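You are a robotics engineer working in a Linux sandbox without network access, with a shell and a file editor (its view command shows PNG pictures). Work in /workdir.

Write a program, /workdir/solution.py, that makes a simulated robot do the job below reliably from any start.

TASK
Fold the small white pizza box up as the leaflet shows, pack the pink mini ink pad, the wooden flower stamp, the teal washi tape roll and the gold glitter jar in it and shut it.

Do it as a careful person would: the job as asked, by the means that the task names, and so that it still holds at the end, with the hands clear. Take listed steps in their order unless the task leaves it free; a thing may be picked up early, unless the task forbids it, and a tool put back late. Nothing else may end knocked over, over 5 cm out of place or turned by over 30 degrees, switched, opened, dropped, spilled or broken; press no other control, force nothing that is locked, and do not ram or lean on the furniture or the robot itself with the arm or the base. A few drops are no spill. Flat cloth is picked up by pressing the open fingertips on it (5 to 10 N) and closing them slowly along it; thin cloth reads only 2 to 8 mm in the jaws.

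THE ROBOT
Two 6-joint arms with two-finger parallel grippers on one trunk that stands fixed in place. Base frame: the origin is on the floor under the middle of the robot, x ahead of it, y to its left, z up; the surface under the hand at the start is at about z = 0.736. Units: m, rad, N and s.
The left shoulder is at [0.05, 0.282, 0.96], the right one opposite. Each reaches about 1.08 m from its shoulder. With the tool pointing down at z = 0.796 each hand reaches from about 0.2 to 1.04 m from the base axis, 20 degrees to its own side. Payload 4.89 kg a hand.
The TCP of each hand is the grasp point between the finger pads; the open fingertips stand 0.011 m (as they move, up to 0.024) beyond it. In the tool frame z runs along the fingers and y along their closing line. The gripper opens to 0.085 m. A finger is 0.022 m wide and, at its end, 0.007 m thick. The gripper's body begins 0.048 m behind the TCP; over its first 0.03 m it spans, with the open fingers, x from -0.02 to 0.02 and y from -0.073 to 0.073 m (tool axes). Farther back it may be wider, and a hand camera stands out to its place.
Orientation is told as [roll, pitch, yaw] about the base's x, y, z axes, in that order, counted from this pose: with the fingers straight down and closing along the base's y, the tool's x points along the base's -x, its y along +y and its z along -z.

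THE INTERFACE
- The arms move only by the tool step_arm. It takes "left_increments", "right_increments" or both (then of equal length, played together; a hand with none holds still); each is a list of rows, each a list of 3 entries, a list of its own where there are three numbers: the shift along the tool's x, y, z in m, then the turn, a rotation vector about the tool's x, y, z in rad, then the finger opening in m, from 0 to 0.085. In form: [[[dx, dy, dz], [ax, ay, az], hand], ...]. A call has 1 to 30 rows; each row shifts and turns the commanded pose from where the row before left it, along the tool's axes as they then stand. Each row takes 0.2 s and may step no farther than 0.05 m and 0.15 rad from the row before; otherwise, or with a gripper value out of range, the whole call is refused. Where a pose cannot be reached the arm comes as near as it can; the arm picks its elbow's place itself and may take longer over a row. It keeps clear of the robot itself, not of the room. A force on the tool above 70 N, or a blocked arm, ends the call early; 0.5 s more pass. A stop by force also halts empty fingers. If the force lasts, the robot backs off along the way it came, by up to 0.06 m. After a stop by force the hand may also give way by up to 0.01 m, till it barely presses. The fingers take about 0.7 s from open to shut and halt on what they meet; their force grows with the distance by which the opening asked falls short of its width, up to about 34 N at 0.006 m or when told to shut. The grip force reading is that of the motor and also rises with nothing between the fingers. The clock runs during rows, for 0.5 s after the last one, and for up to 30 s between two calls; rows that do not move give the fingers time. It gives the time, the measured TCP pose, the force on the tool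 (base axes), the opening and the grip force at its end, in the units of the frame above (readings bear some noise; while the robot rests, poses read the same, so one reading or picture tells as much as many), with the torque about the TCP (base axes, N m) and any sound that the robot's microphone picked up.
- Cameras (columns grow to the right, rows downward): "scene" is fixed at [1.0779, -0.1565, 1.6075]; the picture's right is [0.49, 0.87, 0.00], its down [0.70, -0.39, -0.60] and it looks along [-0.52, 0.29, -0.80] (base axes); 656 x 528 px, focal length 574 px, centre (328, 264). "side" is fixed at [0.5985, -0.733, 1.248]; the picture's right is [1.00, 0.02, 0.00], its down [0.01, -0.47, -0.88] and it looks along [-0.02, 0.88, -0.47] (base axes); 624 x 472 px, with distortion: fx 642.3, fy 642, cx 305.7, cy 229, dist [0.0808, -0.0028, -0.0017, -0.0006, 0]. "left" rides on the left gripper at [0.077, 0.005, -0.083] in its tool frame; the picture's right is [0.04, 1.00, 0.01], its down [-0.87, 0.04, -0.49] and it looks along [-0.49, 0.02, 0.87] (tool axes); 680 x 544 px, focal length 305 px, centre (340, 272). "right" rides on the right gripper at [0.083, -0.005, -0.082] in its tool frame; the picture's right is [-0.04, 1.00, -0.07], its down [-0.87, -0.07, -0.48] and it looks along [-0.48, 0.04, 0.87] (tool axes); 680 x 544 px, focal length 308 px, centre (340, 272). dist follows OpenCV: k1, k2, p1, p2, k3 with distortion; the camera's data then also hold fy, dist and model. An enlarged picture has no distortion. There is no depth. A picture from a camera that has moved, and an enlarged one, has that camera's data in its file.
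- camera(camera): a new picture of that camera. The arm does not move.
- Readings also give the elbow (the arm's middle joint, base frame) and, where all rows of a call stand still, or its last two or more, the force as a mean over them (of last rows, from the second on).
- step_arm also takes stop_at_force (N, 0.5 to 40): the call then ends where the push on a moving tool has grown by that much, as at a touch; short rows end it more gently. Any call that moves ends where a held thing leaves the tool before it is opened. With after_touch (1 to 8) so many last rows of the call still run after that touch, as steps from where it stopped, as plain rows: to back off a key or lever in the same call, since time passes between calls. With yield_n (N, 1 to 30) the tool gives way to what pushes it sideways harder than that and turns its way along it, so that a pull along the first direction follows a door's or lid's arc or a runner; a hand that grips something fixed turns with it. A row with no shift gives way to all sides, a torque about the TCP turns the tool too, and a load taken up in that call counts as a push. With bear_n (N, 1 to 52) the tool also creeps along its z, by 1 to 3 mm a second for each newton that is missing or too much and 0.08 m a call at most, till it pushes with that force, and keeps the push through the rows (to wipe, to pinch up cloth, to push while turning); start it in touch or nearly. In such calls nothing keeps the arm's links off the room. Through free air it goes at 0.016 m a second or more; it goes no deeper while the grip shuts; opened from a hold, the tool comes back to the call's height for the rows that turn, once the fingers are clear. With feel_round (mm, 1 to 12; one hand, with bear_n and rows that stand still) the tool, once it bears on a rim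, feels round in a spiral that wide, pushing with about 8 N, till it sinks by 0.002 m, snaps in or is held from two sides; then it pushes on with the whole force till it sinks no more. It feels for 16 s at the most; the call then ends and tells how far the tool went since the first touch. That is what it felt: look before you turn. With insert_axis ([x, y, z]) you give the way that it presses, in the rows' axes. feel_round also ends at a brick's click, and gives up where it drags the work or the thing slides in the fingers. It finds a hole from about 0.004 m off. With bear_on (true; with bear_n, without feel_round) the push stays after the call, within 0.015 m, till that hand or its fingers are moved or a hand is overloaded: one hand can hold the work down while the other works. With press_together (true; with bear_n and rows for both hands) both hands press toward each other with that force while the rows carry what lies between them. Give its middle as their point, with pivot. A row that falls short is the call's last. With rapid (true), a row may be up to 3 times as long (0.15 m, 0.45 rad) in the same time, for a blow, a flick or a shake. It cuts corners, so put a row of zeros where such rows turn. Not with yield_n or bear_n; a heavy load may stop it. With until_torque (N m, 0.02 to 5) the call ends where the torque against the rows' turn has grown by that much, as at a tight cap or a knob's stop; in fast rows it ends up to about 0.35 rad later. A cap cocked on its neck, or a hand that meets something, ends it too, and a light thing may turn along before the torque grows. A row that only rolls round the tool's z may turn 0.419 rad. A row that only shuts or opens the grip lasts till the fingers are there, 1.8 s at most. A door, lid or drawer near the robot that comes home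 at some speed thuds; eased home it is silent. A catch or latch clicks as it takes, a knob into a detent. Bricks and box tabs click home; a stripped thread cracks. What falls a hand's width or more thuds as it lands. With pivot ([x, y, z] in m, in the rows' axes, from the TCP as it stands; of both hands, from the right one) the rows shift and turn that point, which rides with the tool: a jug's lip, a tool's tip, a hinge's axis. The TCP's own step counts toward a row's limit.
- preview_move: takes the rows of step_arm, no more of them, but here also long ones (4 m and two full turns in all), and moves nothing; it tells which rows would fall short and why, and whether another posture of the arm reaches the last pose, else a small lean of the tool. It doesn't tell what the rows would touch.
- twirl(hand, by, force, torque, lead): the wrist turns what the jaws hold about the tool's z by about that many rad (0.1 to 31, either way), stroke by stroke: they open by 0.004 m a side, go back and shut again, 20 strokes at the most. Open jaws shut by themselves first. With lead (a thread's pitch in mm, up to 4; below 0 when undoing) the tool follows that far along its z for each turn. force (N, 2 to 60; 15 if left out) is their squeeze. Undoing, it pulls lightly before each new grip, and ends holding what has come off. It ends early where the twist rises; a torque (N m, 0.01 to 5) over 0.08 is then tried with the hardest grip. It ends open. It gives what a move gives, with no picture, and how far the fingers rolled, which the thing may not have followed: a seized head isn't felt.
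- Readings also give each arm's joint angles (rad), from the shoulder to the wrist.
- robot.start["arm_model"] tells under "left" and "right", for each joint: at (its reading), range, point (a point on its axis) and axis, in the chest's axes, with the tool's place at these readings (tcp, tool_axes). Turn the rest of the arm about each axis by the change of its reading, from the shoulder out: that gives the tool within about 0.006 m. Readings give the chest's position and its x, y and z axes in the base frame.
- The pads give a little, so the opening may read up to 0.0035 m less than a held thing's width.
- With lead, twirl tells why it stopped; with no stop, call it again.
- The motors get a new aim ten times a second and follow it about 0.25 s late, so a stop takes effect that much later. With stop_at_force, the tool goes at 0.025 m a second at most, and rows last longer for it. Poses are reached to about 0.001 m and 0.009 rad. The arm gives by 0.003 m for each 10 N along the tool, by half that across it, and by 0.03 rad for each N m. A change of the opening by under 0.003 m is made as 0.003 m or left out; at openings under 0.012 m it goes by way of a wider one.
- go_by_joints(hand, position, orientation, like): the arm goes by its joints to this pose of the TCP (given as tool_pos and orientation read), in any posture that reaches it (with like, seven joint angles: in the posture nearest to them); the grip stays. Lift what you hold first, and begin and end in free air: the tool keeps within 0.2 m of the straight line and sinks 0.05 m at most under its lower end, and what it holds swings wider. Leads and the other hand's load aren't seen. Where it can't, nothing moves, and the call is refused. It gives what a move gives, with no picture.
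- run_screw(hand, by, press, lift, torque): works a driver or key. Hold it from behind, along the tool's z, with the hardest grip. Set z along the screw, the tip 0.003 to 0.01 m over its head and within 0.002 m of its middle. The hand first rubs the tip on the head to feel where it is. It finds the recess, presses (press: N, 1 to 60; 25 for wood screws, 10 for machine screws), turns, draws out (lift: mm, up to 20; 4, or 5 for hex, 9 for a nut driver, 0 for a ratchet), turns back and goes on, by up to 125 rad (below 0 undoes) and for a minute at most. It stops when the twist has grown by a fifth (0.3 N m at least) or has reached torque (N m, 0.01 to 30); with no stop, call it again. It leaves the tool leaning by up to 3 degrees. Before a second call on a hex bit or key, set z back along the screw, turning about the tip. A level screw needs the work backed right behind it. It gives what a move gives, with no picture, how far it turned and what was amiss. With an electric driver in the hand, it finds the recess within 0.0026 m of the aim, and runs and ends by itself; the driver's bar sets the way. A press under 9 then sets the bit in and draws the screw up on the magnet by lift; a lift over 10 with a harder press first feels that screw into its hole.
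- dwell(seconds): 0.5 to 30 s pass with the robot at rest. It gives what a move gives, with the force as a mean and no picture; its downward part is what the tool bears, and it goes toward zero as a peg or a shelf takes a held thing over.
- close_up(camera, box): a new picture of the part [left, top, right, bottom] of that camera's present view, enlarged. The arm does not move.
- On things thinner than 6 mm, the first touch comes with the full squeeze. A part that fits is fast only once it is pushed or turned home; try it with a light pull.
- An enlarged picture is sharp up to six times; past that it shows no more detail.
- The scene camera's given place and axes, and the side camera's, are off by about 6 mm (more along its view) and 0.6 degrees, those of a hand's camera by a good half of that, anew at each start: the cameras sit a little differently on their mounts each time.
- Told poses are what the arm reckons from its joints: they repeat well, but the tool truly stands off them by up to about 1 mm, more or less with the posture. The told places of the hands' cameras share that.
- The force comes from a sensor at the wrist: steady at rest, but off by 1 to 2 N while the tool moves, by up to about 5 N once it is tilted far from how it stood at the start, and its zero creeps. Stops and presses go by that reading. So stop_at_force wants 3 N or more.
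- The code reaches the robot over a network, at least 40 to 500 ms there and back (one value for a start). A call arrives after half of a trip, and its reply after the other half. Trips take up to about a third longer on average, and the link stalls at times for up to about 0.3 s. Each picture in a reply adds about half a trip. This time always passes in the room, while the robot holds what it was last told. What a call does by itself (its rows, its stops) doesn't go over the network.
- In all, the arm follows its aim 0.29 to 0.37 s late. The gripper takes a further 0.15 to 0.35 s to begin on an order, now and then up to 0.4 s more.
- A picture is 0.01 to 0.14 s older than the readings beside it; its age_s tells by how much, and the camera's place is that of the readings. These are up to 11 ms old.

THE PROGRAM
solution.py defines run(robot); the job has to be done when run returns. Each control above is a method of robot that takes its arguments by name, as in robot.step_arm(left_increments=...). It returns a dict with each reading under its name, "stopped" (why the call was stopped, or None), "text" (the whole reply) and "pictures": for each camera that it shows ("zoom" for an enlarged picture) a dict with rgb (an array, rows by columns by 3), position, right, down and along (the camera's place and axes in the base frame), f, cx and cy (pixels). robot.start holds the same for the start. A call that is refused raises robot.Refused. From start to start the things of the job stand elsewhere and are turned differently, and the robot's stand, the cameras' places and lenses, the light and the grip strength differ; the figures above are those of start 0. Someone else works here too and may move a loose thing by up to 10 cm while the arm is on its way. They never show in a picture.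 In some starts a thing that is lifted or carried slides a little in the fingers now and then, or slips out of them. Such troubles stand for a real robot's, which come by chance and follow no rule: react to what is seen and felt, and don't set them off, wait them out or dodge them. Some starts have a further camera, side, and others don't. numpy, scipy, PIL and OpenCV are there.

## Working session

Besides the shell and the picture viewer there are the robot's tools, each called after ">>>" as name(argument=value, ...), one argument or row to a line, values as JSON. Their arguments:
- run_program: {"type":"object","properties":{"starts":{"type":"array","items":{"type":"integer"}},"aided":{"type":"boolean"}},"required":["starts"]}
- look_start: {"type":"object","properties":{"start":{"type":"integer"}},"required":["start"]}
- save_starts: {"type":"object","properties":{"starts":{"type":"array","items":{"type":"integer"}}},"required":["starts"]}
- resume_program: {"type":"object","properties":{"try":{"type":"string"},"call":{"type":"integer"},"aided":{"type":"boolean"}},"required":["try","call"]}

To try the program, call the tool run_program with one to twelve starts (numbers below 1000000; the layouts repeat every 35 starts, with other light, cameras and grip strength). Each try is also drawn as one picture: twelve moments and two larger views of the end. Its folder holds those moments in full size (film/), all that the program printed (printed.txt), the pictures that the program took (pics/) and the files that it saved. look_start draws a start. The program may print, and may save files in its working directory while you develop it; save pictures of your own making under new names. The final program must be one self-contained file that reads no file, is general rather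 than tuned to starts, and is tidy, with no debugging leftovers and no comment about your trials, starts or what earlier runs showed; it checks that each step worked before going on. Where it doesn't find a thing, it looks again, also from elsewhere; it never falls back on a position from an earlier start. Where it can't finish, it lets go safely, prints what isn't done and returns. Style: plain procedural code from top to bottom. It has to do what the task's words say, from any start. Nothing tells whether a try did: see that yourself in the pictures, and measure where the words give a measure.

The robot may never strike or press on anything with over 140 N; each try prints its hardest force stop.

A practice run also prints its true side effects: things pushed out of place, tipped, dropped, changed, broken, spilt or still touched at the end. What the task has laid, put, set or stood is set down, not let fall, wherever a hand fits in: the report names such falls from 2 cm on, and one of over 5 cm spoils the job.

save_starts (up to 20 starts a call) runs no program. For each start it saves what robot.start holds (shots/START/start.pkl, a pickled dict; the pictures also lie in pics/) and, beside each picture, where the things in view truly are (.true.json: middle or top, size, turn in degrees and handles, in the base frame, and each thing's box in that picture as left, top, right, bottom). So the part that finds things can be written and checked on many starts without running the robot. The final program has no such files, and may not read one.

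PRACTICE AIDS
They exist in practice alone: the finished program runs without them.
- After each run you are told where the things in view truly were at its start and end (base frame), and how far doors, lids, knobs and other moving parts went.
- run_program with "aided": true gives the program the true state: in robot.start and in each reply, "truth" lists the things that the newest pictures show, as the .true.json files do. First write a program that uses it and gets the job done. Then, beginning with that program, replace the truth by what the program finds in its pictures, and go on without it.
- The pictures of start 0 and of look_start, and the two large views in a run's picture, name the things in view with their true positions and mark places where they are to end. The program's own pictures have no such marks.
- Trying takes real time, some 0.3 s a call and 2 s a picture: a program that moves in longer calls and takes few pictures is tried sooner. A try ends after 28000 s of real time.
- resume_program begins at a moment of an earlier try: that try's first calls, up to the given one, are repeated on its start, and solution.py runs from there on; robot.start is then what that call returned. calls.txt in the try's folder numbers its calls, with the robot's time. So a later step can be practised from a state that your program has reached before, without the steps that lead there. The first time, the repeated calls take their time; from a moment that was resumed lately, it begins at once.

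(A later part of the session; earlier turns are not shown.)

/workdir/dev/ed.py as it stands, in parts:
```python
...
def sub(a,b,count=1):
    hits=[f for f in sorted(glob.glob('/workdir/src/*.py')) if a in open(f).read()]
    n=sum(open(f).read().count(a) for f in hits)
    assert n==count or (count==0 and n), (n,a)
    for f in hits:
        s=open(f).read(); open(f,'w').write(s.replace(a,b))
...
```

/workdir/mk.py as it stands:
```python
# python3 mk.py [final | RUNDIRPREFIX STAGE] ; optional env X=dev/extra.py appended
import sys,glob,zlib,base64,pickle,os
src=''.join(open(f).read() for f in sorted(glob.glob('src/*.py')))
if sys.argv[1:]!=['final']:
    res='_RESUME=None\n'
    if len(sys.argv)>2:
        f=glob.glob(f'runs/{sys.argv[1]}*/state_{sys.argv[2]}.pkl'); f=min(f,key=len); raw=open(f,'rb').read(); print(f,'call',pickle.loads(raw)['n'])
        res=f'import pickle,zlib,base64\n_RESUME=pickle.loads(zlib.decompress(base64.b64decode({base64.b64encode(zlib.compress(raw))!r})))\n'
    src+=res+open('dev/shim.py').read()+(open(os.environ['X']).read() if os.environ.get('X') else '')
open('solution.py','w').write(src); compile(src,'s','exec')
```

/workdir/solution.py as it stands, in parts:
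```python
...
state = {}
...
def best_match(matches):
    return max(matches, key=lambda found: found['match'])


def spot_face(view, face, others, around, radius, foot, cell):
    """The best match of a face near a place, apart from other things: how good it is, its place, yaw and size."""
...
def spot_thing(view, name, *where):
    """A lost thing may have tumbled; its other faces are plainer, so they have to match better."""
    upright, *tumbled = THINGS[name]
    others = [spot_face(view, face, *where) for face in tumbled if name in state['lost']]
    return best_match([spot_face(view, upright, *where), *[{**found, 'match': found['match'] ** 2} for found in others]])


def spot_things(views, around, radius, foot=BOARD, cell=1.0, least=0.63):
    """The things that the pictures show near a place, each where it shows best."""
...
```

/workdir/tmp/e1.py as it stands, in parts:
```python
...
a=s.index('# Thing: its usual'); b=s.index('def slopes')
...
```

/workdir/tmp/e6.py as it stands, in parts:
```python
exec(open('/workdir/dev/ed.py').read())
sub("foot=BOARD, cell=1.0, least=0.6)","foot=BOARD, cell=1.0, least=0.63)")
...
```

>>> run_program(
  starts=[90,93,94,95,96,98,99,100],
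  aided=true,
)

```text
start 90: the program ran to its end; ended at 1302 s after 457 calls; force stops 0; side effects: none; picture: runs/058_start90/film.png
truly, at the start (base frame, m): small white pizza box middle [0.438, 0.025, 0.75], turned -24.0 degrees; pink mini ink pad middle [0.455, -0.19, 0.767], turned -132.0 degrees; small white pizza box inside top [0.439, 0.027, 0.752], turned -24.0 degrees; wooden flower stamp middle [0.503, -0.289, 0.768], turned -41.0 degrees; teal washi tape roll middle [0.381, -0.281, 0.766], turned 10.0 degrees; gold glitter jar middle [0.427, -0.345, 0.77], turned -56.0 degrees; flowered tea towel middle [0.592, -0.595, 0.77], its own corners [[0.585, -0.445, 0.75], [0.646, -0.577, 0.751], [0.529, -0.672, 0.75], [0.611, -0.595, 0.813]], 22% lying open; small white pizza box right side middle [0.526, -0.015, 0.75], turned to 0.0 degrees (shut 90.0, open 0.0); small white pizza box right back ear middle [0.567, 0.077, 0.75], turned to 0.0 degrees (shut 90.0, open 0.0); small white pizza box back wall middle [0.48, 0.117, 0.75], turned to -0.0 degrees (shut 90.0, open 0.0); small white pizza box right front ear middle [0.484, -0.108, 0.75], turned to -0.0 degrees (shut 90.0, open 0.0); small white pizza box right lid wing middle [0.6, 0.171, 0.75], turned to 0.0 degrees (shut 90.0, open 0.0); small goods board middle [0.455, -0.273, 0.753], turned -51.0 degrees; small white pizza box front wall middle [0.397, -0.067, 0.75], turned to -0.0 degrees (shut 90.0, open 0.0); small white pizza box lid middle [0.52, 0.205, 0.75], turned to 0.0 degrees (shut 90.0, open 0.0); small white pizza box wall top middle [0.387, -0.088, 0.75], turned to 0.0 degrees (shut 90.0, open 0.0)
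truly, at the end (base frame, m): small white pizza box middle [0.443, 0.023, 0.75], turned -89.0 degrees; pink mini ink pad middle [0.476, 0.052, 0.763], turned -179.0 degrees; small white pizza box inside top [0.444, 0.023, 0.752], turned -89.0 degrees; wooden flower stamp middle [0.408, 0.06, 0.764], turned 91.0 degrees; teal washi tape roll middle [0.413, -0.01, 0.762], turned -39.0 degrees; gold glitter jar middle [0.48, -0.017, 0.765], turned -14.0 degrees; small white pizza box left lid wing middle [0.445, 0.093, 0.773], turned to 96.7 degrees (shut 90.0, open 0.0); small white pizza box right lid wing middle [0.449, -0.048, 0.773], turned to 94.7 degrees (shut 90.0, open 0.0); small white pizza box left side middle [0.441, 0.1, 0.77], turned to 89.1 degrees (shut 90.0, open 0.0); small white pizza box right side middle [0.444, -0.054, 0.77], turned to 89.1 degrees (shut 90.0, open 0.0); small white pizza box lid middle [0.449, 0.023, 0.788], turned to 93.6 degrees (shut 90.0, open 0.0); small white pizza box left back ear middle [0.52, 0.079, 0.77], turned to 89.3 degrees (shut 90.0, open 0.0); small white pizza box right back ear middle [0.522, -0.03, 0.77], turned to 89.3 degrees (shut 90.0, open 0.0); small white pizza box wall top middle [0.364, 0.021, 0.79], turned to 77.9 degrees (shut 90.0, open 0.0); small white pizza box left front ear middle [0.363, 0.074, 0.77], turned to 89.5 degrees (shut 90.0, open 0.0); small white pizza box right front ear middle [0.365, -0.032, 0.77], turned to 89.5 degrees (shut 90.0, open 0.0)
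truly, parts that move: small white pizza box right side turns from 90 (shut) to 0 (open) degrees: 0 at the start, 0 to 143.2 on the way, 89.1 at the end; small white pizza box right back ear turns from 90 (shut) to 0 (open) degrees: 0 at the start, -20.8 to 157.3 on the way, 89.3 at the end; small white pizza box back wall turns from 90 (shut) to 0 (open) degrees: -0 at the start, -0.5 to 90.6 on the way, 87.7 at the end; small white pizza box right front ear turns from 90 (shut) to 0 (open) degrees: -0 at the start, -20.9 to 154.1 on the way, 89.5 at the end; small white pizza box right lid wing turns from 90 (shut) to 0 (open) degrees: 0 at the start, 0 to 158.4 on the way, 94.7 at the end; small white pizza box front wall turns from 90 (shut) to 0 (open) degrees: -0 at the start, -0.1 to 90.8 on the way, 89.4 at the end; small white pizza box lid turns from 90 (shut) to 0 (open) degrees: 0 at the start, 0 to 93.6 on the way, 93.6 at the end; small white pizza box wall top turns from 90 (shut) to 0 (open) degrees: 0 at the start, 0 to 80.3 on the way, 77.9 at the end
The box is folded, packed and shut.

start 93: the program ran to its end; ended at 1153 s after 440 calls; force stops 0; side effects: none; picture: runs/058_start93/film.png
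truly, at the start (base frame, m): small white pizza box middle [0.422, 0.167, 0.734], turned -101.0 degrees; pink mini ink pad middle [0.378, -0.154, 0.75], turned -89.0 degrees; small white pizza box inside top [0.424, 0.167, 0.736], turned -101.0 degrees; wooden flower stamp middle [0.375, -0.07, 0.753], turned -75.0 degrees; teal washi tape roll middle [0.459, -0.143, 0.75], turned -177.0 degrees; gold glitter jar middle [0.431, -0.066, 0.753], turned 64.0 degrees; small white pizza box left back ear middle [0.54, 0.241, 0.734], turned to 0.0 degrees (shut 90.0, open 0.0); small goods board middle [0.404, -0.105, 0.737], turned 96.0 degrees; small white pizza box left lid wing middle [0.635, 0.213, 0.734], turned to 0.0 degrees (shut 90.0, open 0.0); small white pizza box left side middle [0.441, 0.261, 0.734], turned to 0.0 degrees (shut 90.0, open 0.0); small white pizza box back wall middle [0.522, 0.147, 0.734], turned to -0.0 degrees (shut 90.0, open 0.0); small white pizza box right lid wing middle [0.601, 0.043, 0.734], turned to 0.0 degrees (shut 90.0, open 0.0); small white pizza box right back ear middle [0.502, 0.053, 0.734], turned to 0.0 degrees (shut 90.0, open 0.0); small white pizza box lid middle [0.616, 0.128, 0.734], turned to 0.0 degrees (shut 90.0, open 0.0); small white pizza box left front ear middle [0.341, 0.281, 0.734], turned to -0.0 degrees (shut 90.0, open 0.0); small white pizza box lid flap middle [0.706, 0.11, 0.734], turned to 0.0 degrees (shut 90.0, open 0.0)
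truly, at the end (base frame, m): small white pizza box middle [0.446, 0.157, 0.734], turned -85.0 degrees; pink mini ink pad middle [0.478, 0.19, 0.746], turned -175.0 degrees; small white pizza box inside top [0.448, 0.157, 0.736], turned -85.0 degrees; wooden flower stamp middle [0.411, 0.193, 0.749], turned -85.0 degrees; teal washi tape roll middle [0.418, 0.124, 0.745], turned 139.0 degrees; gold glitter jar middle [0.485, 0.121, 0.749], turned 109.0 degrees; small white pizza box left lid wing middle [0.445, 0.228, 0.757], turned to 94.6 degrees (shut 90.0, open 0.0); small white pizza box right lid wing middle [0.456, 0.087, 0.757], turned to 96.7 degrees (shut 90.0, open 0.0); small white pizza box left side middle [0.44, 0.234, 0.754], turned to 89.1 degrees (shut 90.0, open 0.0); small white pizza box right side middle [0.452, 0.081, 0.754], turned to 89.1 degrees (shut 90.0, open 0.0); small white pizza box lid middle [0.453, 0.158, 0.772], turned to 93.4 degrees (shut 90.0, open 0.0); small white pizza box left back ear middle [0.52, 0.218, 0.754], turned to 90.4 degrees (shut 90.0, open 0.0); small white pizza box right back ear middle [0.528, 0.109, 0.754], turned to 90.4 degrees (shut 90.0, open 0.0); small white pizza box wall top middle [0.368, 0.151, 0.774], turned to 78.5 degrees (shut 90.0, open 0.0); small white pizza box left front ear middle [0.364, 0.203, 0.754], turned to 89.5 degrees (shut 90.0, open 0.0); small white pizza box right front ear middle [0.372, 0.098, 0.754], turned to 89.5 degrees (shut 90.0, open 0.0)
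truly, parts that move: small white pizza box left back ear turns from 90 (shut) to 0 (open) degrees: 0 at the start, -25.6 to 154.7 on the way, 90.4 at the end; small white pizza box left lid wing turns from 90 (shut) to 0 (open) degrees: 0 at the start, 0 to 158.3 on the way, 94.6 at the end; small white pizza box left side turns from 90 (shut) to 0 (open) degrees: 0 at the start, 0 to 145 on the way, 89.1 at the end; small white pizza box back wall turns from 90 (shut) to 0 (open) degrees: -0 at the start, -0.8 to 90.6 on the way, 87.6 at the end; small white pizza box right lid wing turns from 90 (shut) to 0 (open) degrees: 0 at the start, 0 to 161.8 on the way, 96.7 at the end; small white pizza box right back ear turns from 90 (shut) to 0 (open) degrees: 0 at the start, -23.5 to 153.1 on the way, 90.4 at the end; small white pizza box lid turns from 90 (shut) to 0 (open) degrees: 0 at the start, -0.1 to 93.4 on the way, 93.4 at the end; small white pizza box left front ear turns from 90 (shut) to 0 (open) degrees: -0 at the start, -25.6 to 154.5 on the way, 89.5 at the end
The box is folded, packed and shut.

start 94: the program ran to its end; ended at 1148 s after 462 calls; force stops 0; side effects: none; picture: runs/058_start94/film.png
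truly, at the start (base frame, m): small white pizza box middle [0.532, 0.011, 0.735], turned -118.0 degrees; pink mini ink pad middle [0.413, -0.135, 0.752], turned -174.0 degrees; small white pizza box inside top [0.534, 0.01, 0.736], turned -118.0 degrees; wooden flower stamp middle [0.498, -0.163, 0.754], turned 38.0 degrees; teal washi tape roll middle [0.381, -0.212, 0.751], turned -18.0 degrees; gold glitter jar middle [0.471, -0.253, 0.755], turned 73.0 degrees; small white pizza box left side middle [0.578, 0.096, 0.735], turned to 0.0 degrees (shut 90.0, open 0.0); flowered tea towel middle [0.646, -0.608, 0.755], its own corners [[0.642, -0.458, 0.734], [0.701, -0.59, 0.736], [0.583, -0.684, 0.735], [0.666, -0.608, 0.797]], 22% lying open; small white pizza box left front ear middle [0.488, 0.144, 0.735], turned to 0.0 degrees (shut 90.0, open 0.0); small white pizza box front wall middle [0.443, 0.059, 0.735], turned to -0.0 degrees (shut 90.0, open 0.0); small white pizza box left back ear middle [0.666, 0.048, 0.735], turned to 0.0 degrees (shut 90.0, open 0.0); small white pizza box wall top middle [0.423, 0.07, 0.735], turned to 0.0 degrees (shut 90.0, open 0.0); small white pizza box back wall middle [0.621, -0.037, 0.735], turned to -0.0 degrees (shut 90.0, open 0.0); small white pizza box inner wall middle [0.403, 0.081, 0.735], turned to 0.0 degrees (shut 90.0, open 0.0); small white pizza box right side middle [0.487, -0.074, 0.735], turned to 0.0 degrees (shut 90.0, open 0.0); small white pizza box right front ear middle [0.397, -0.025, 0.735], turned to 0.0 degrees (shut 90.0, open 0.0)
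truly, at the end (base frame, m): small white pizza box middle [0.532, 0.034, 0.735], turned -90.0 degrees; pink mini ink pad middle [0.568, 0.062, 0.747], turned -179.0 degrees; small white pizza box inside top [0.534, 0.034, 0.736], turned -90.0 degrees; wooden flower stamp middle [0.501, 0.069, 0.75], turned 90.0 degrees; teal washi tape roll middle [0.503, 0.001, 0.747], turned -68.0 degrees; gold glitter jar middle [0.568, -0.008, 0.751], turned 114.0 degrees; small white pizza box left lid wing middle [0.536, 0.104, 0.757], turned to 96.4 degrees (shut 90.0, open 0.0); small white pizza box right lid wing middle [0.537, -0.037, 0.757], turned to 96.0 degrees (shut 90.0, open 0.0); small white pizza box left side middle [0.532, 0.11, 0.754], turned to 89.2 degrees (shut 90.0, open 0.0); small white pizza box right side middle [0.533, -0.043, 0.754], turned to 89.2 degrees (shut 90.0, open 0.0); small white pizza box lid middle [0.539, 0.034, 0.771], turned to 94.1 degrees (shut 90.0, open 0.0); small white pizza box left back ear middle [0.61, 0.089, 0.754], turned to 90.6 degrees (shut 90.0, open 0.0); small white pizza box right back ear middle [0.611, -0.02, 0.754], turned to 90.5 degrees (shut 90.0, open 0.0); small white pizza box wall top middle [0.454, 0.033, 0.775], turned to 78.9 degrees (shut 90.0, open 0.0); small white pizza box left front ear middle [0.454, 0.086, 0.755], turned to 89.5 degrees (shut 90.0, open 0.0); small white pizza box right front ear middle [0.454, -0.02, 0.755], turned to 89.5 degrees (shut 90.0, open 0.0)
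truly, parts that move: small white pizza box left side turns from 90 (shut) to 0 (open) degrees: 0 at the start, 0 to 145.2 on the way, 89.2 at the end; small white pizza box left front ear turns from 90 (shut) to 0 (open) degrees: 0 at the start, -26.2 to 152.3 on the way, 89.5 at the end; small white pizza box front wall turns from 90 (shut) to 0 (open) degrees: -0 at the start, -0.1 to 90.7 on the way, 89.4 at the end; small white pizza box left back ear turns from 90 (shut) to 0 (open) degrees: 0 at the start, -26.2 to 153.3 on the way, 90.6 at the end; small white pizza box wall top turns from 90 (shut) to 0 (open) degrees: 0 at the start, -0.1 to 81.2 on the way, 78.9 at the end; small white pizza box back wall turns from 90 (shut) to 0 (open) degrees: -0 at the start, -0.9 to 90.6 on the way, 87.6 at the end; small white pizza box inner wall turns from 90 (shut) to 0 (open) degrees: 0 at the start, 0 to 125.9 on the way, 99.8 at the end; small white pizza box right side turns from 90 (shut) to 0 (open) degrees: 0 at the start, 0 to 143.3 on the way, 89.2 at the end
The box is folded, packed and shut.

start 95: the program ran to its end; ended at 1300 s after 470 calls; force stops 0; side effects: none; picture: runs/058_start95/film.png
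truly, at the start (base frame, m): small white pizza box middle [0.556, 0.129, 0.751], turned 3.0 degrees; pink mini ink pad middle [0.6, -0.202, 0.769], turned -57.0 degrees; small white pizza box inside top [0.556, 0.131, 0.752], turned 3.0 degrees; wooden flower stamp middle [0.516, -0.243, 0.77], turned 176.0 degrees; teal washi tape roll middle [0.535, -0.107, 0.768], turned -103.0 degrees; gold glitter jar middle [0.465, -0.138, 0.772], turned -119.0 degrees; small goods board middle [0.536, -0.166, 0.754], turned -157.0 degrees; flowered tea towel middle [0.637, -0.512, 0.771], its own corners [[0.631, -0.362, 0.75], [0.692, -0.494, 0.752], [0.575, -0.589, 0.751], [0.657, -0.512, 0.813]], 22% lying open; small white pizza box right back ear middle [0.647, 0.234, 0.751], turned to 0.0 degrees (shut 90.0, open 0.0); small white pizza box back wall middle [0.552, 0.23, 0.751], turned to -0.0 degrees (shut 90.0, open 0.0); small white pizza box right lid wing middle [0.634, 0.333, 0.751], turned to 0.0 degrees (shut 90.0, open 0.0); small white pizza box lid middle [0.547, 0.326, 0.751], turned to 0.0 degrees (shut 90.0, open 0.0); small white pizza box right side middle [0.652, 0.134, 0.751], turned to 0.0 degrees (shut 90.0, open 0.0); small white pizza box left back ear middle [0.456, 0.225, 0.751], turned to 0.0 degrees (shut 90.0, open 0.0); small white pizza box left lid wing middle [0.46, 0.325, 0.751], turned to 0.0 degrees (shut 90.0, open 0.0); small white pizza box lid flap middle [0.543, 0.418, 0.751], turned to 0.0 degrees (shut 90.0, open 0.0)
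truly, at the end (base frame, m): small white pizza box middle [0.551, 0.135, 0.751], turned -86.0 degrees; pink mini ink pad middle [0.584, 0.166, 0.764], turned -88.0 degrees; small white pizza box inside top [0.553, 0.135, 0.752], turned -86.0 degrees; wooden flower stamp middle [0.519, 0.171, 0.764], turned -87.0 degrees; teal washi tape roll middle [0.519, 0.107, 0.763], turned -150.0 degrees; gold glitter jar middle [0.59, 0.096, 0.766], turned -76.0 degrees; small white pizza box right lid wing middle [0.561, 0.065, 0.773], turned to 96.6 degrees (shut 90.0, open 0.0); small white pizza box left lid wing middle [0.551, 0.205, 0.773], turned to 96.0 degrees (shut 90.0, open 0.0); small white pizza box right side middle [0.557, 0.058, 0.771], turned to 89.2 degrees (shut 90.0, open 0.0); small white pizza box left side middle [0.546, 0.211, 0.771], turned to 89.2 degrees (shut 90.0, open 0.0); small white pizza box lid middle [0.558, 0.135, 0.788], turned to 93.8 degrees (shut 90.0, open 0.0); small white pizza box right back ear middle [0.633, 0.086, 0.771], turned to 90.9 degrees (shut 90.0, open 0.0); small white pizza box left back ear middle [0.625, 0.195, 0.771], turned to 90.9 degrees (shut 90.0, open 0.0); small white pizza box wall top middle [0.473, 0.129, 0.791], turned to 77.4 degrees (shut 90.0, open 0.0); small white pizza box right front ear middle [0.477, 0.077, 0.771], turned to 89.5 degrees (shut 90.0, open 0.0); small white pizza box left front ear middle [0.47, 0.182, 0.771], turned to 89.5 degrees (shut 90.0, open 0.0)
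truly, parts that move: small white pizza box right back ear turns from 90 (shut) to 0 (open) degrees: 0 at the start, -25.3 to 153.6 on the way, 90.9 at the end; small white pizza box back wall turns from 90 (shut) to 0 (open) degrees: -0 at the start, -0.9 to 90.6 on the way, 87.7 at the end; small white pizza box right lid wing turns from 90 (shut) to 0 (open) degrees: 0 at the start, 0 to 161.7 on the way, 96.6 at the end; small white pizza box lid turns from 90 (shut) to 0 (open) degrees: 0 at the start, -0.2 to 93.8 on the way, 93.8 at the end; small white pizza box right side turns from 90 (shut) to 0 (open) degrees: 0 at the start, 0 to 144.9 on the way, 89.2 at the end; small white pizza box left back ear turns from 90 (shut) to 0 (open) degrees: 0 at the start, -22.6 to 154.3 on the way, 90.9 at the end; small white pizza box left lid wing turns from 90 (shut) to 0 (open) degrees: 0 at the start, 0 to 160.9 on the way, 96 at the end; small white pizza box lid flap turns from 90 (shut) to 0 (open) degrees: 0 at the start, 0 to 111.1 on the way, 85.9 at the end
The box is folded, packed and shut.

start 96: the program ran to its end; ended at 1091 s after 444 calls; force stops 0; side effects: none; picture: runs/058_start96/film.png
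truly, at the start (base frame, m): small white pizza box middle [0.492, 0.142, 0.747], turned -9.0 degrees; pink mini ink pad middle [0.417, -0.125, 0.765], turned -24.0 degrees; small white pizza box inside top [0.492, 0.143, 0.749], turned -9.0 degrees; wooden flower stamp middle [0.504, -0.12, 0.766], turned 13.0 degrees; teal washi tape roll middle [0.487, -0.182, 0.763], turned 173.0 degrees; gold glitter jar middle [0.415, -0.188, 0.768], turned 4.0 degrees; small white pizza box right back ear middle [0.603, 0.225, 0.747], turned to 0.0 degrees (shut 90.0, open 0.0); small white pizza box right side middle [0.587, 0.126, 0.747], turned to 0.0 degrees (shut 90.0, open 0.0); small white pizza box back wall middle [0.508, 0.242, 0.747], turned to -0.0 degrees (shut 90.0, open 0.0); small white pizza box right lid wing middle [0.61, 0.325, 0.747], turned to 0.0 degrees (shut 90.0, open 0.0); small white pizza box right front ear middle [0.57, 0.025, 0.747], turned to -0.0 degrees (shut 90.0, open 0.0); small white pizza box lid middle [0.524, 0.336, 0.747], turned to 0.0 degrees (shut 90.0, open 0.0); small white pizza box front wall middle [0.476, 0.042, 0.747], turned to -0.0 degrees (shut 90.0, open 0.0); flowered tea towel middle [0.65, -0.555, 0.767], its own corners [[0.641, -0.405, 0.747], [0.705, -0.535, 0.748], [0.59, -0.632, 0.747], [0.67, -0.554, 0.809]], 22% lying open; small white pizza box left back ear middle [0.414, 0.256, 0.747], turned to 0.0 degrees (shut 90.0, open 0.0); small white pizza box left side middle [0.397, 0.157, 0.747], turned to 0.0 degrees (shut 90.0, open 0.0)
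truly, at the end (base frame, m): small white pizza box middle [0.495, 0.134, 0.747], turned -83.0 degrees; pink mini ink pad middle [0.524, 0.167, 0.76], turned -82.0 degrees; small white pizza box inside top [0.496, 0.134, 0.749], turned -83.0 degrees; wooden flower stamp middle [0.457, 0.166, 0.76], turned 97.0 degrees; teal washi tape roll middle [0.467, 0.1, 0.758], turned 131.0 degrees; gold glitter jar middle [0.534, 0.098, 0.762], turned 51.0 degrees; small white pizza box right lid wing middle [0.508, 0.064, 0.77], turned to 96.1 degrees (shut 90.0, open 0.0); small white pizza box left lid wing middle [0.49, 0.204, 0.77], turned to 95.4 degrees (shut 90.0, open 0.0); small white pizza box right side middle [0.505, 0.057, 0.767], turned to 89.0 degrees (shut 90.0, open 0.0); small white pizza box left side middle [0.485, 0.21, 0.767], turned to 89.0 degrees (shut 90.0, open 0.0); small white pizza box lid middle [0.501, 0.134, 0.785], turned to 93.1 degrees (shut 90.0, open 0.0); small white pizza box left back ear middle [0.566, 0.198, 0.767], turned to 89.3 degrees (shut 90.0, open 0.0); small white pizza box right back ear middle [0.58, 0.09, 0.767], turned to 89.3 degrees (shut 90.0, open 0.0); small white pizza box wall top middle [0.417, 0.124, 0.787], turned to 76.9 degrees (shut 90.0, open 0.0); small white pizza box right front ear middle [0.424, 0.071, 0.767], turned to 89.5 degrees (shut 90.0, open 0.0); small white pizza box left front ear middle [0.41, 0.176, 0.767], turned to 89.5 degrees (shut 90.0, open 0.0)
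truly, parts that move: small white pizza box right back ear turns from 90 (shut) to 0 (open) degrees: 0 at the start, -23.2 to 153.3 on the way, 89.3 at the end; small white pizza box right side turns from 90 (shut) to 0 (open) degrees: 0 at the start, 0 to 144.1 on the way, 89 at the end; small white pizza box back wall turns from 90 (shut) to 0 (open) degrees: -0 at the start, -0.8 to 90.6 on the way, 87.7 at the end; small white pizza box right lid wing turns from 90 (shut) to 0 (open) degrees: 0 at the start, 0 to 160.6 on the way, 96.1 at the end; small white pizza box right front ear turns from 90 (shut) to 0 (open) degrees: -0 at the start, -23.2 to 153.1 on the way, 89.5 at the end; small white pizza box lid turns from 90 (shut) to 0 (open) degrees: 0 at the start, 0 to 93.1 on the way, 93.1 at the end; small white pizza box front wall turns from 90 (shut) to 0 (open) degrees: -0 at the start, -0.1 to 90.8 on the way, 89.4 at the end; small white pizza box left back ear turns from 90 (shut) to 0 (open) degrees: 0 at the start, -22.7 to 158.5 on the way, 89.3 at the end
The box is folded, packed and shut.

start 98: the program ran to its end; ended at 1154 s after 446 calls; force stops 0; side effects: none; picture: runs/058_start98/film.png
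truly, at the start (base frame, m): small white pizza box middle [0.621, 0.126, 0.751], turned -99.0 degrees; pink mini ink pad middle [0.578, -0.107, 0.769], turned 78.0 degrees; small white pizza box inside top [0.623, 0.125, 0.753], turned -99.0 degrees; wooden flower stamp middle [0.591, -0.044, 0.769], turned -39.0 degrees; teal washi tape roll middle [0.65, -0.117, 0.767], turned 42.0 degrees; gold glitter jar middle [0.645, -0.063, 0.771], turned 32.0 degrees; small white pizza box left side middle [0.637, 0.221, 0.751], turned to 0.0 degrees (shut 90.0, open 0.0); small white pizza box left front ear middle [0.536, 0.237, 0.751], turned to 0.0 degrees (shut 90.0, open 0.0); small white pizza box front wall middle [0.521, 0.142, 0.751], turned to -0.0 degrees (shut 90.0, open 0.0); small white pizza box left back ear middle [0.736, 0.204, 0.751], turned to 0.0 degrees (shut 90.0, open 0.0); small white pizza box wall top middle [0.499, 0.146, 0.751], turned to 0.0 degrees (shut 90.0, open 0.0); small white pizza box back wall middle [0.721, 0.109, 0.751], turned to -0.0 degrees (shut 90.0, open 0.0); small white pizza box inner wall middle [0.476, 0.149, 0.751], turned to 0.0 degrees (shut 90.0, open 0.0); flowered tea towel middle [0.693, -0.531, 0.771], its own corners [[0.698, -0.381, 0.75], [0.749, -0.517, 0.752], [0.625, -0.603, 0.751], [0.712, -0.532, 0.813]], 22% lying open; small white pizza box right side middle [0.606, 0.031, 0.751], turned to 0.0 degrees (shut 90.0, open 0.0); small white pizza box right front ear middle [0.505, 0.048, 0.751], turned to 0.0 degrees (shut 90.0, open 0.0)
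truly, at the end (base frame, m): small white pizza box middle [0.582, 0.154, 0.751], turned -86.0 degrees; pink mini ink pad middle [0.612, 0.187, 0.764], turned 3.0 degrees; small white pizza box inside top [0.583, 0.154, 0.753], turned -86.0 degrees; wooden flower stamp middle [0.546, 0.192, 0.764], turned 95.0 degrees; teal washi tape roll middle [0.552, 0.122, 0.762], turned -73.0 degrees; gold glitter jar middle [0.619, 0.118, 0.766], turned 116.0 degrees; small white pizza box left lid wing middle [0.581, 0.225, 0.774], turned to 94.8 degrees (shut 90.0, open 0.0); small white pizza box right lid wing middle [0.592, 0.084, 0.774], turned to 93.6 degrees (shut 90.0, open 0.0); small white pizza box left side middle [0.576, 0.231, 0.771], turned to 89.1 degrees (shut 90.0, open 0.0); small white pizza box right side middle [0.588, 0.078, 0.771], turned to 89.1 degrees (shut 90.0, open 0.0); small white pizza box lid middle [0.588, 0.155, 0.788], turned to 93.8 degrees (shut 90.0, open 0.0); small white pizza box left back ear middle [0.655, 0.214, 0.771], turned to 90.5 degrees (shut 90.0, open 0.0); small white pizza box right back ear middle [0.664, 0.106, 0.771], turned to 90.5 degrees (shut 90.0, open 0.0); small white pizza box wall top middle [0.503, 0.148, 0.791], turned to 78.2 degrees (shut 90.0, open 0.0); small white pizza box left front ear middle [0.5, 0.201, 0.771], turned to 89.5 degrees (shut 90.0, open 0.0); small white pizza box right front ear middle [0.508, 0.096, 0.771], turned to 89.5 degrees (shut 90.0, open 0.0)
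truly, parts that move: small white pizza box left side turns from 90 (shut) to 0 (open) degrees: 0 at the start, 0 to 143.4 on the way, 89.1 at the end; small white pizza box left front ear turns from 90 (shut) to 0 (open) degrees: 0 at the start, -21.2 to 153 on the way, 89.5 at the end; small white pizza box front wall turns from 90 (shut) to 0 (open) degrees: -0 at the start, -0.1 to 90.8 on the way, 89.4 at the end; small white pizza box left back ear turns from 90 (shut) to 0 (open) degrees: 0 at the start, -21.2 to 154 on the way, 90.5 at the end; small white pizza box wall top turns from 90 (shut) to 0 (open) degrees: 0 at the start, 0 to 80.7 on the way, 78.2 at the end; small white pizza box back wall turns from 90 (shut) to 0 (open) degrees: -0 at the start, -0.8 to 90.6 on the way, 87.5 at the end; small white pizza box inner wall turns from 90 (shut) to 0 (open) degrees: 0 at the start, 0 to 125.7 on the way, 100.5 at the end; small white pizza box right side turns from 90 (shut) to 0 (open) degrees: 0 at the start, 0 to 142.1 on the way, 89.1 at the end
The box is folded, packed and shut.

start 99: the program ran to its end; ended at 1215 s after 465 calls; force stops 0; side effects: none; picture: runs/058_start99/film.png
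truly, at the start (base frame, m): small white pizza box middle [0.516, 0.069, 0.733], turned 4.0 degrees; pink mini ink pad middle [0.482, -0.273, 0.75], turned -49.0 degrees; small white pizza box inside top [0.516, 0.07, 0.735], turned 4.0 degrees; wooden flower stamp middle [0.416, -0.254, 0.752], turned 100.0 degrees; teal washi tape roll middle [0.526, -0.176, 0.751], turned 114.0 degrees; gold glitter jar middle [0.458, -0.176, 0.754], turned -73.0 degrees; small white pizza box right side middle [0.612, 0.076, 0.733], turned to 0.0 degrees (shut 90.0, open 0.0); small white pizza box back wall middle [0.508, 0.17, 0.733], turned to -0.0 degrees (shut 90.0, open 0.0); small white pizza box right back ear middle [0.604, 0.176, 0.733], turned to 0.0 degrees (shut 90.0, open 0.0); small white pizza box front wall middle [0.523, -0.032, 0.733], turned to -0.0 degrees (shut 90.0, open 0.0); small white pizza box left side middle [0.42, 0.061, 0.733], turned to 0.0 degrees (shut 90.0, open 0.0); small white pizza box right front ear middle [0.619, -0.026, 0.733], turned to -0.0 degrees (shut 90.0, open 0.0); small white pizza box left back ear middle [0.413, 0.162, 0.733], turned to 0.0 degrees (shut 90.0, open 0.0); small white pizza box wall top middle [0.525, -0.055, 0.733], turned to 0.0 degrees (shut 90.0, open 0.0); small goods board middle [0.472, -0.22, 0.736], turned 160.0 degrees; small white pizza box lid middle [0.501, 0.265, 0.733], turned to 0.0 degrees (shut 90.0, open 0.0)
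truly, at the end (base frame, m): small white pizza box middle [0.484, 0.061, 0.733], turned -89.0 degrees; pink mini ink pad middle [0.517, 0.09, 0.745], turned -89.0 degrees; small white pizza box inside top [0.485, 0.061, 0.735], turned -89.0 degrees; wooden flower stamp middle [0.451, 0.098, 0.747], turned 91.0 degrees; teal washi tape roll middle [0.455, 0.029, 0.745], turned 65.0 degrees; gold glitter jar middle [0.52, 0.022, 0.748], turned -32.0 degrees; small white pizza box left lid wing middle [0.487, 0.131, 0.755], turned to 97.6 degrees (shut 90.0, open 0.0); small white pizza box right lid wing middle [0.489, -0.01, 0.755], turned to 94.9 degrees (shut 90.0, open 0.0); small white pizza box left side middle [0.483, 0.138, 0.753], turned to 89.2 degrees (shut 90.0, open 0.0); small white pizza box right side middle [0.485, -0.016, 0.753], turned to 89.2 degrees (shut 90.0, open 0.0); small white pizza box lid middle [0.49, 0.061, 0.77], turned to 94.0 degrees (shut 90.0, open 0.0); small white pizza box left back ear middle [0.561, 0.116, 0.753], turned to 90.8 degrees (shut 90.0, open 0.0); small white pizza box right back ear middle [0.562, 0.007, 0.753], turned to 90.8 degrees (shut 90.0, open 0.0); small white pizza box wall top middle [0.405, 0.06, 0.773], turned to 77.7 degrees (shut 90.0, open 0.0); small white pizza box left front ear middle [0.405, 0.112, 0.753], turned to 89.5 degrees (shut 90.0, open 0.0); small white pizza box right front ear middle [0.406, 0.007, 0.753], turned to 89.5 degrees (shut 90.0, open 0.0)
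truly, parts that move: small white pizza box right side turns from 90 (shut) to 0 (open) degrees: 0 at the start, 0 to 143.4 on the way, 89.2 at the end; small white pizza box back wall turns from 90 (shut) to 0 (open) degrees: -0 at the start, -0.8 to 90.6 on the way, 87.6 at the end; small white pizza box right back ear turns from 90 (shut) to 0 (open) degrees: 0 at the start, -21.3 to 153.7 on the way, 90.8 at the end; small white pizza box front wall turns from 90 (shut) to 0 (open) degrees: -0 at the start, -0.1 to 90.8 on the way, 89.4 at the end; small white pizza box left side turns from 90 (shut) to 0 (open) degrees: 0 at the start, 0 to 144.7 on the way, 89.2 at the end; small white pizza box right front ear turns from 90 (shut) to 0 (open) degrees: -0 at the start, -21.4 to 155.2 on the way, 89.5 at the end; small white pizza box left back ear turns from 90 (shut) to 0 (open) degrees: 0 at the start, -24.9 to 154 on the way, 90.8 at the end; small white pizza box wall top turns from 90 (shut) to 0 (open) degrees: 0 at the start, -0.1 to 81.8 on the way, 77.7 at the end
The box is folded, packed and shut.

start 100: the program ran to its end; ended at 1158 s after 431 calls; force stops 0; side effects: none; picture: runs/058_start100/film.png
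truly, at the start (base frame, m): small white pizza box middle [0.439, 0.216, 0.734], turned -101.0 degrees; pink mini ink pad middle [0.488, -0.039, 0.75], turned 6.0 degrees; small white pizza box inside top [0.441, 0.216, 0.736], turned -101.0 degrees; wooden flower stamp middle [0.508, -0.139, 0.753], turned 166.0 degrees; teal washi tape roll middle [0.569, -0.102, 0.75], turned 106.0 degrees; gold glitter jar middle [0.441, -0.095, 0.754], turned 165.0 degrees; flowered tea towel middle [0.615, -0.467, 0.754], its own corners [[0.607, -0.317, 0.734], [0.669, -0.448, 0.735], [0.554, -0.544, 0.734], [0.634, -0.466, 0.796]], 22% lying open; small white pizza box left back ear middle [0.556, 0.291, 0.734], turned to 0.0 degrees (shut 90.0, open 0.0); small white pizza box back wall middle [0.539, 0.197, 0.734], turned to -0.0 degrees (shut 90.0, open 0.0); small white pizza box left side middle [0.457, 0.31, 0.734], turned to 0.0 degrees (shut 90.0, open 0.0); small white pizza box left lid wing middle [0.652, 0.264, 0.734], turned to 0.0 degrees (shut 90.0, open 0.0); small white pizza box lid middle [0.633, 0.179, 0.734], turned to 0.0 degrees (shut 90.0, open 0.0); small white pizza box right back ear middle [0.52, 0.103, 0.734], turned to 0.0 degrees (shut 90.0, open 0.0); small goods board middle [0.502, -0.087, 0.737], turned -140.0 degrees; small white pizza box left front ear middle [0.356, 0.329, 0.734], turned to 0.0 degrees (shut 90.0, open 0.0); small white pizza box right side middle [0.421, 0.121, 0.734], turned to 0.0 degrees (shut 90.0, open 0.0)
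truly, at the end (base frame, m): small white pizza box middle [0.479, 0.238, 0.734], turned -82.0 degrees; pink mini ink pad middle [0.51, 0.272, 0.746], turned 8.0 degrees; small white pizza box inside top [0.481, 0.238, 0.736], turned -82.0 degrees; wooden flower stamp middle [0.443, 0.271, 0.748], turned -82.0 degrees; teal washi tape roll middle [0.452, 0.201, 0.746], turned 64.0 degrees; gold glitter jar middle [0.521, 0.202, 0.749], turned -148.0 degrees; small white pizza box left lid wing middle [0.474, 0.308, 0.757], turned to 97.7 degrees (shut 90.0, open 0.0); small white pizza box right lid wing middle [0.493, 0.168, 0.757], turned to 93.8 degrees (shut 90.0, open 0.0); small white pizza box left side middle [0.469, 0.314, 0.754], turned to 89.0 degrees (shut 90.0, open 0.0); small white pizza box right side middle [0.49, 0.162, 0.754], turned to 89.0 degrees (shut 90.0, open 0.0); small white pizza box lid middle [0.486, 0.239, 0.772], turned to 93.2 degrees (shut 90.0, open 0.0); small white pizza box left back ear middle [0.549, 0.302, 0.754], turned to 90.6 degrees (shut 90.0, open 0.0); small white pizza box right back ear middle [0.564, 0.194, 0.754], turned to 90.4 degrees (shut 90.0, open 0.0); small white pizza box wall top middle [0.402, 0.227, 0.774], turned to 80.4 degrees (shut 90.0, open 0.0); small white pizza box right front ear middle [0.409, 0.175, 0.754], turned to 89.5 degrees (shut 90.0, open 0.0); small white pizza box left front ear middle [0.395, 0.28, 0.754], turned to 89.5 degrees (shut 90.0, open 0.0)
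truly, parts that move: small white pizza box left back ear turns from 90 (shut) to 0 (open) degrees: 0 at the start, -25.7 to 152.4 on the way, 90.6 at the end; small white pizza box back wall turns from 90 (shut) to 0 (open) degrees: -0 at the start, -0.4 to 90.6 on the way, 87.7 at the end; small white pizza box left side turns from 90 (shut) to 0 (open) degrees: 0 at the start, 0 to 145 on the way, 89 at the end; small white pizza box left lid wing turns from 90 (shut) to 0 (open) degrees: 0 at the start, 0 to 163.3 on the way, 97.7 at the end; small white pizza box lid turns from 90 (shut) to 0 (open) degrees: 0 at the start, -0.2 to 93.2 on the way, 93.2 at the end; small white pizza box right back ear turns from 90 (shut) to 0 (open) degrees: 0 at the start, -14.8 to 156.7 on the way, 90.4 at the end; small white pizza box left front ear turns from 90 (shut) to 0 (open) degrees: 0 at the start, -25.7 to 153 on the way, 89.5 at the end; small white pizza box right side turns from 90 (shut) to 0 (open) degrees: 0 at the start, 0 to 141.3 on the way, 89 at the end
The box is folded, packed and shut.
```

```bash
cd /workdir; python3 an.py 058 | cut -c1-190; python3 mk.py final; cat > tmp/lint.py <<'E'
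import ast,re
s=open('/workdir/solution.py').read(); t=ast.parse(s)
loads={n.id for n in ast.walk(t) if isinstance(n,ast.Name) and isinstance(n.ctx,ast.Load)}
for n in t.body:
    names=[n.name] if isinstance(n,(ast.FunctionDef,ast.ClassDef)) else [x.id for x in ast.walk(n) if isinstance(x,ast.Name) and isinstance(x.ctx,ast.Store)] if isinstance(n,ast.Assign) else [(a.asname or a.name) for a in n.names] if isinstance(n,(ast.Import,ast.ImportFrom)) else []
    for k in names:
        if k not in loads: print('unused',k)
for f in ast.walk(t):
    if isinstance(f,ast.FunctionDef):
        L={n.id for n in ast.walk(f) if isinstance(n,ast.Name) and isinstance(n.ctx,ast.Load)}
        for k in {n.id for n in ast.walk(f) if isinstance(n,ast.Name) and isinstance(n.ctx,ast.Store)}|{a.arg for a in f.args.args}:
            if k not in L and k!='_': print('unused',k,'in',f.name)
print([ (i+1,len(l)) for i,l in enumerate(s.split('\n')) if len(l)>120], len(re.findall(r'\n{4,}',s)), s.count('\n'))
E
python3 tmp/lint.py
```

```text
058_start100 Fmax42@178 2:turn_blan [33 moved[-2, 10, -2]; 17:shut_box h41.5
058_start90 Fmax35@164 2:turn_blan looks2; 16:pack_thin looks6; 17:shut_box h40.5
058_start93 Fmax36@188 2:turn_blan looks2 [36 moved[2, 12, -1] [45 moved[2, 9, 0]; 17:shut_box h41.0
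058_start94 Fmax34@157 9:make_room looks1; 16:pack_thin looks6; 17:shut_box h40.5
058_start95 Fmax35@162 2:turn_blan looks3; 16:pack_thin looks6 q0.71 q0.72 q0.72; 17:shut_box h40.5
058_start96 Fmax37@167 2:turn_blan looks2; 17:shut_box h41.5
058_start98 Fmax32@171 9:make_room looks1; 17:shut_box h40.5
058_start99 Fmax39@194 2:turn_blan looks3; 9:make_room looks1; 17:shut_box h40.5
unused run
unused score in box_candidates
[(1161, 121)] 0 1478
```

```bash
cd /workdir && cat > tmp/e7.py <<'E'
exec(open('/workdir/dev/ed.py').read())
sub('''    others = [spot_face(view, face, *where) for face in tumbled if name in state['lost']]
    return best_match([spot_face(view, upright, *where), *[{**found, 'match': found['match'] ** 2} for found in others]])
''','''    others = [spot_face(view, face, *where) for face in tumbled if name in state['lost']]
    for found in others:
        found['match'] **= 2
    return best_match([spot_face(view, upright, *where), *others])
''')
E
python3 tmp/e7.py; python3 mk.py final; python3 tmp/lint.py; cp -r src tmp/src_059; sed -n 1,69p src/c_see.py | grep -E '#|"""'; grep -nE "open\(|truth|pickle|print\(" solution.py
```

```text
unused run
unused score in box_candidates
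[] 0 1480
# ---------------------------------------------------------------- model of the card
# Panel: parent, a point of its crease, the way it points when flat, and the cut edges of its right
# half, with the card to their left. Panels beside the middle line have a mirrored twin. The folds of
# the floor and the back wall count from the table, on which one of the two always lies.
    """For each panel, the rotation and shift that take it from the flat blank to the base frame."""
1477:        print('The box is folded, packed and shut.')
1479:        print(f'Not done: {", ".join(to_do)} ({trouble}).')
```

>>> run_program(
  starts=[102,103,104,105,111,112,114,115,120,127],
)

```text
start 102: the program ran to its end; ended at 1383 s after 485 calls; force stops 0; side effects: none; picture: runs/059_start102/film.png
truly, at the start (base frame, m): small white pizza box middle [0.736, 0.159, 0.747], turned -115.0 degrees; pink mini ink pad middle [0.749, -0.082, 0.763], turned -85.0 degrees; small white pizza box inside top [0.738, 0.158, 0.749], turned -115.0 degrees; wooden flower stamp middle [0.712, -0.171, 0.765], turned -151.0 degrees; teal washi tape roll middle [0.641, -0.036, 0.763], turned -127.0 degrees; gold glitter jar middle [0.636, -0.157, 0.768], turned -105.0 degrees; small white pizza box front wall middle [0.645, 0.202, 0.747], turned to -0.0 degrees (shut 90.0, open 0.0); small white pizza box left front ear middle [0.684, 0.289, 0.747], turned to 0.0 degrees (shut 90.0, open 0.0); small white pizza box wall top middle [0.624, 0.212, 0.747], turned to 0.0 degrees (shut 90.0, open 0.0); small white pizza box inner wall middle [0.603, 0.221, 0.747], turned to 0.0 degrees (shut 90.0, open 0.0); small white pizza box left side middle [0.777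, 0.246, 0.747], turned to 0.0 degrees (shut 90.0, open 0.0); small white pizza box right front ear middle [0.603, 0.116, 0.747], turned to 0.0 degrees (shut 90.0, open 0.0); small white pizza box right side middle [0.695, 0.072, 0.747], turned to 0.0 degrees (shut 90.0, open 0.0); small white pizza box back wall middle [0.828, 0.116, 0.747], turned to -0.0 degrees (shut 90.0, open 0.0); small white pizza box left back ear middle [0.868, 0.203, 0.747], turned to 0.0 degrees (shut 90.0, open 0.0); small white pizza box right back ear middle [0.787, 0.03, 0.747], turned to 0.0 degrees (shut 90.0, open 0.0)
truly, at the end (base frame, m): small white pizza box middle [0.688, 0.118, 0.747], turned -86.0 degrees; pink mini ink pad middle [0.722, 0.149, 0.759], turned -85.0 degrees; small white pizza box inside top [0.69, 0.118, 0.749], turned -86.0 degrees; wooden flower stamp middle [0.657, 0.153, 0.761], turned -85.0 degrees; teal washi tape roll middle [0.664, 0.084, 0.758], turned -173.0 degrees; gold glitter jar middle [0.729, 0.08, 0.764], turned -60.0 degrees; small white pizza box right lid wing middle [0.697, 0.047, 0.771], turned to 94.4 degrees (shut 90.0, open 0.0); small white pizza box left lid wing middle [0.686, 0.19, 0.771], turned to 90.0 degrees (shut 90.0, open 0.0); small white pizza box right side middle [0.694, 0.041, 0.767], turned to 88.8 degrees (shut 90.0, open 0.0); small white pizza box left side middle [0.683, 0.194, 0.767], turned to 88.8 degrees (shut 90.0, open 0.0); small white pizza box lid middle [0.694, 0.118, 0.786], turned to 90.9 degrees (shut 90.0, open 0.0); small white pizza box wall top middle [0.61, 0.112, 0.787], turned to 77.6 degrees (shut 90.0, open 0.0); small white pizza box right back ear middle [0.771, 0.069, 0.767], turned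 to 89.4 degrees (shut 90.0, open 0.0); small white pizza box left back ear middle [0.762, 0.178, 0.767], turned to 89.4 degrees (shut 90.0, open 0.0); small white pizza box right front ear middle [0.614, 0.059, 0.767], turned to 89.5 degrees (shut 90.0, open 0.0); small white pizza box left front ear middle [0.606, 0.164, 0.767], turned to 89.5 degrees (shut 90.0, open 0.0)
truly, parts that move: small white pizza box front wall turns from 90 (shut) to 0 (open) degrees: -0 at the start, -0.1 to 90.8 on the way, 89.4 at the end; small white pizza box left front ear turns from 90 (shut) to 0 (open) degrees: 0 at the start, -22.7 to 155.2 on the way, 89.5 at the end; small white pizza box wall top turns from 90 (shut) to 0 (open) degrees: 0 at the start, -0.3 to 80.4 on the way, 77.6 at the end; small white pizza box inner wall turns from 90 (shut) to 0 (open) degrees: 0 at the start, -0.5 to 128.6 on the way, 101.1 at the end; small white pizza box left side turns from 90 (shut) to 0 (open) degrees: 0 at the start, 0 to 143.9 on the way, 88.8 at the end; small white pizza box right front ear turns from 90 (shut) to 0 (open) degrees: 0 at the start, -18.3 to 154 on the way, 89.5 at the end; small white pizza box right side turns from 90 (shut) to 0 (open) degrees: 0 at the start, 0 to 142.3 on the way, 88.8 at the end; small white pizza box back wall turns from 90 (shut) to 0 (open) degrees: -0 at the start, -0.3 to 90.6 on the way, 89.4 at the end
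The box is folded, packed and shut.

start 103: the program ran to its end; ended at 1161 s after 466 calls; force stops 0; side effects: kit board was pushed out of place; picture: runs/059_start103/film.png
truly, at the start (base frame, m): small white pizza box middle [0.579, 0.035, 0.743], turned -50.0 degrees; pink mini ink pad middle [0.426, -0.216, 0.76], turned 131.0 degrees; small white pizza box inside top [0.58, 0.037, 0.745], turned -50.0 degrees; wooden flower stamp middle [0.494, -0.193, 0.762], turned -87.0 degrees; teal washi tape roll middle [0.471, -0.26, 0.761], turned 4.0 degrees; gold glitter jar middle [0.551, -0.223, 0.765], turned -16.0 degrees; small white pizza box left side middle [0.517, 0.109, 0.743], turned to 0.0 degrees (shut 90.0, open 0.0); small white pizza box left back ear middle [0.594, 0.173, 0.743], turned to 0.0 degrees (shut 90.0, open 0.0); small white pizza box back wall middle [0.656, 0.1, 0.743], turned to -0.0 degrees (shut 90.0, open 0.0); small white pizza box left front ear middle [0.439, 0.043, 0.743], turned to -0.0 degrees (shut 90.0, open 0.0); small white pizza box left lid wing middle [0.676, 0.23, 0.743], turned to 0.0 degrees (shut 90.0, open 0.0); small white pizza box front wall middle [0.501, -0.029, 0.743], turned to -0.0 degrees (shut 90.0, open 0.0); small white pizza box lid middle [0.73, 0.162, 0.743], turned to 0.0 degrees (shut 90.0, open 0.0); small white pizza box wall top middle [0.483, -0.044, 0.743], turned to 0.0 degrees (shut 90.0, open 0.0); small white pizza box right side middle [0.64, -0.038, 0.743], turned to 0.0 degrees (shut 90.0, open 0.0); small white pizza box right back ear middle [0.717, 0.026, 0.743], turned to 0.0 degrees (shut 90.0, open 0.0)
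truly, at the end (base frame, m): small white pizza box middle [0.529, 0.052, 0.743], turned -86.0 degrees; pink mini ink pad middle [0.562, 0.086, 0.754], turned 94.0 degrees; small white pizza box inside top [0.53, 0.052, 0.745], turned -86.0 degrees; wooden flower stamp middle [0.496, 0.087, 0.757], turned -86.0 degrees; teal washi tape roll middle [0.501, 0.021, 0.755], turned -95.0 degrees; gold glitter jar middle [0.567, 0.016, 0.759], turned 48.0 degrees; small white pizza box right lid wing middle [0.538, -0.018, 0.766], turned to 95.3 degrees (shut 90.0, open 0.0); small white pizza box left lid wing middle [0.528, 0.123, 0.766], turned to 94.7 degrees (shut 90.0, open 0.0); small white pizza box right side middle [0.534, -0.024, 0.763], turned to 89.0 degrees (shut 90.0, open 0.0); small white pizza box left side middle [0.523, 0.129, 0.763], turned to 89.0 degrees (shut 90.0, open 0.0); small white pizza box lid middle [0.535, 0.053, 0.781], turned to 93.2 degrees (shut 90.0, open 0.0); small white pizza box left back ear middle [0.603, 0.112, 0.763], turned to 90.8 degrees (shut 90.0, open 0.0); small white pizza box right back ear middle [0.61, 0.003, 0.763], turned to 90.8 degrees (shut 90.0, open 0.0); small white pizza box wall top middle [0.45, 0.047, 0.783], turned to 78.2 degrees (shut 90.0, open 0.0); small white pizza box right front ear middle [0.454, -0.006, 0.763], turned to 89.5 degrees (shut 90.0, open 0.0); small white pizza box left front ear middle [0.447, 0.099, 0.763], turned to 89.5 degrees (shut 90.0, open 0.0)
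truly, parts that move: small white pizza box left side turns from 90 (shut) to 0 (open) degrees: 0 at the start, 0 to 144 on the way, 89 at the end; small white pizza box left back ear turns from 90 (shut) to 0 (open) degrees: 0 at the start, -22.9 to 154.2 on the way, 90.8 at the end; small white pizza box back wall turns from 90 (shut) to 0 (open) degrees: -0 at the start, -0.7 to 90.6 on the way, 87.7 at the end; small white pizza box left front ear turns from 90 (shut) to 0 (open) degrees: -0 at the start, -22.9 to 153.8 on the way, 89.5 at the end; small white pizza box left lid wing turns from 90 (shut) to 0 (open) degrees: 0 at the start, 0 to 158.7 on the way, 94.7 at the end; small white pizza box front wall turns from 90 (shut) to 0 (open) degrees: -0 at the start, -0.1 to 90.8 on the way, 89.4 at the end; small white pizza box lid turns from 90 (shut) to 0 (open) degrees: 0 at the start, -0.1 to 93.2 on the way, 93.2 at the end; small white pizza box wall top turns from 90 (shut) to 0 (open) degrees: 0 at the start, 0 to 80.7 on the way, 78.2 at the end
The box is folded, packed and shut.

start 104: the program ran to its end; ended at 1232 s after 491 calls; force stops 0; side effects: none; picture: runs/059_start104/film.png
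truly, at the start (base frame, m): small white pizza box middle [0.558, 0.164, 0.734], turned 11.0 degrees; pink mini ink pad middle [0.628, -0.139, 0.751], turned 106.0 degrees; small white pizza box inside top [0.557, 0.165, 0.735], turned 11.0 degrees; wooden flower stamp middle [0.561, -0.167, 0.752], turned -137.0 degrees; teal washi tape roll middle [0.635, -0.069, 0.75], turned 64.0 degrees; gold glitter jar middle [0.566, -0.047, 0.755], turned -165.0 degrees; small white pizza box back wall middle [0.538, 0.263, 0.734], turned to -0.0 degrees (shut 90.0, open 0.0); small white pizza box left side middle [0.463, 0.145, 0.734], turned to 0.0 degrees (shut 90.0, open 0.0); small white pizza box left back ear middle [0.444, 0.244, 0.734], turned to 0.0 degrees (shut 90.0, open 0.0); small white pizza box right side middle [0.652, 0.182, 0.734], turned to 0.0 degrees (shut 90.0, open 0.0); small white pizza box right back ear middle [0.632, 0.281, 0.734], turned to 0.0 degrees (shut 90.0, open 0.0); small white pizza box front wall middle [0.577, 0.064, 0.734], turned to -0.0 degrees (shut 90.0, open 0.0); small white pizza box left front ear middle [0.483, 0.045, 0.734], turned to -0.0 degrees (shut 90.0, open 0.0); small white pizza box lid middle [0.52, 0.357, 0.734], turned to 0.0 degrees (shut 90.0, open 0.0); small white pizza box wall top middle [0.582, 0.042, 0.734], turned to 0.0 degrees (shut 90.0, open 0.0); small white pizza box left lid wing middle [0.434, 0.343, 0.734], turned to 0.0 degrees (shut 90.0, open 0.0)
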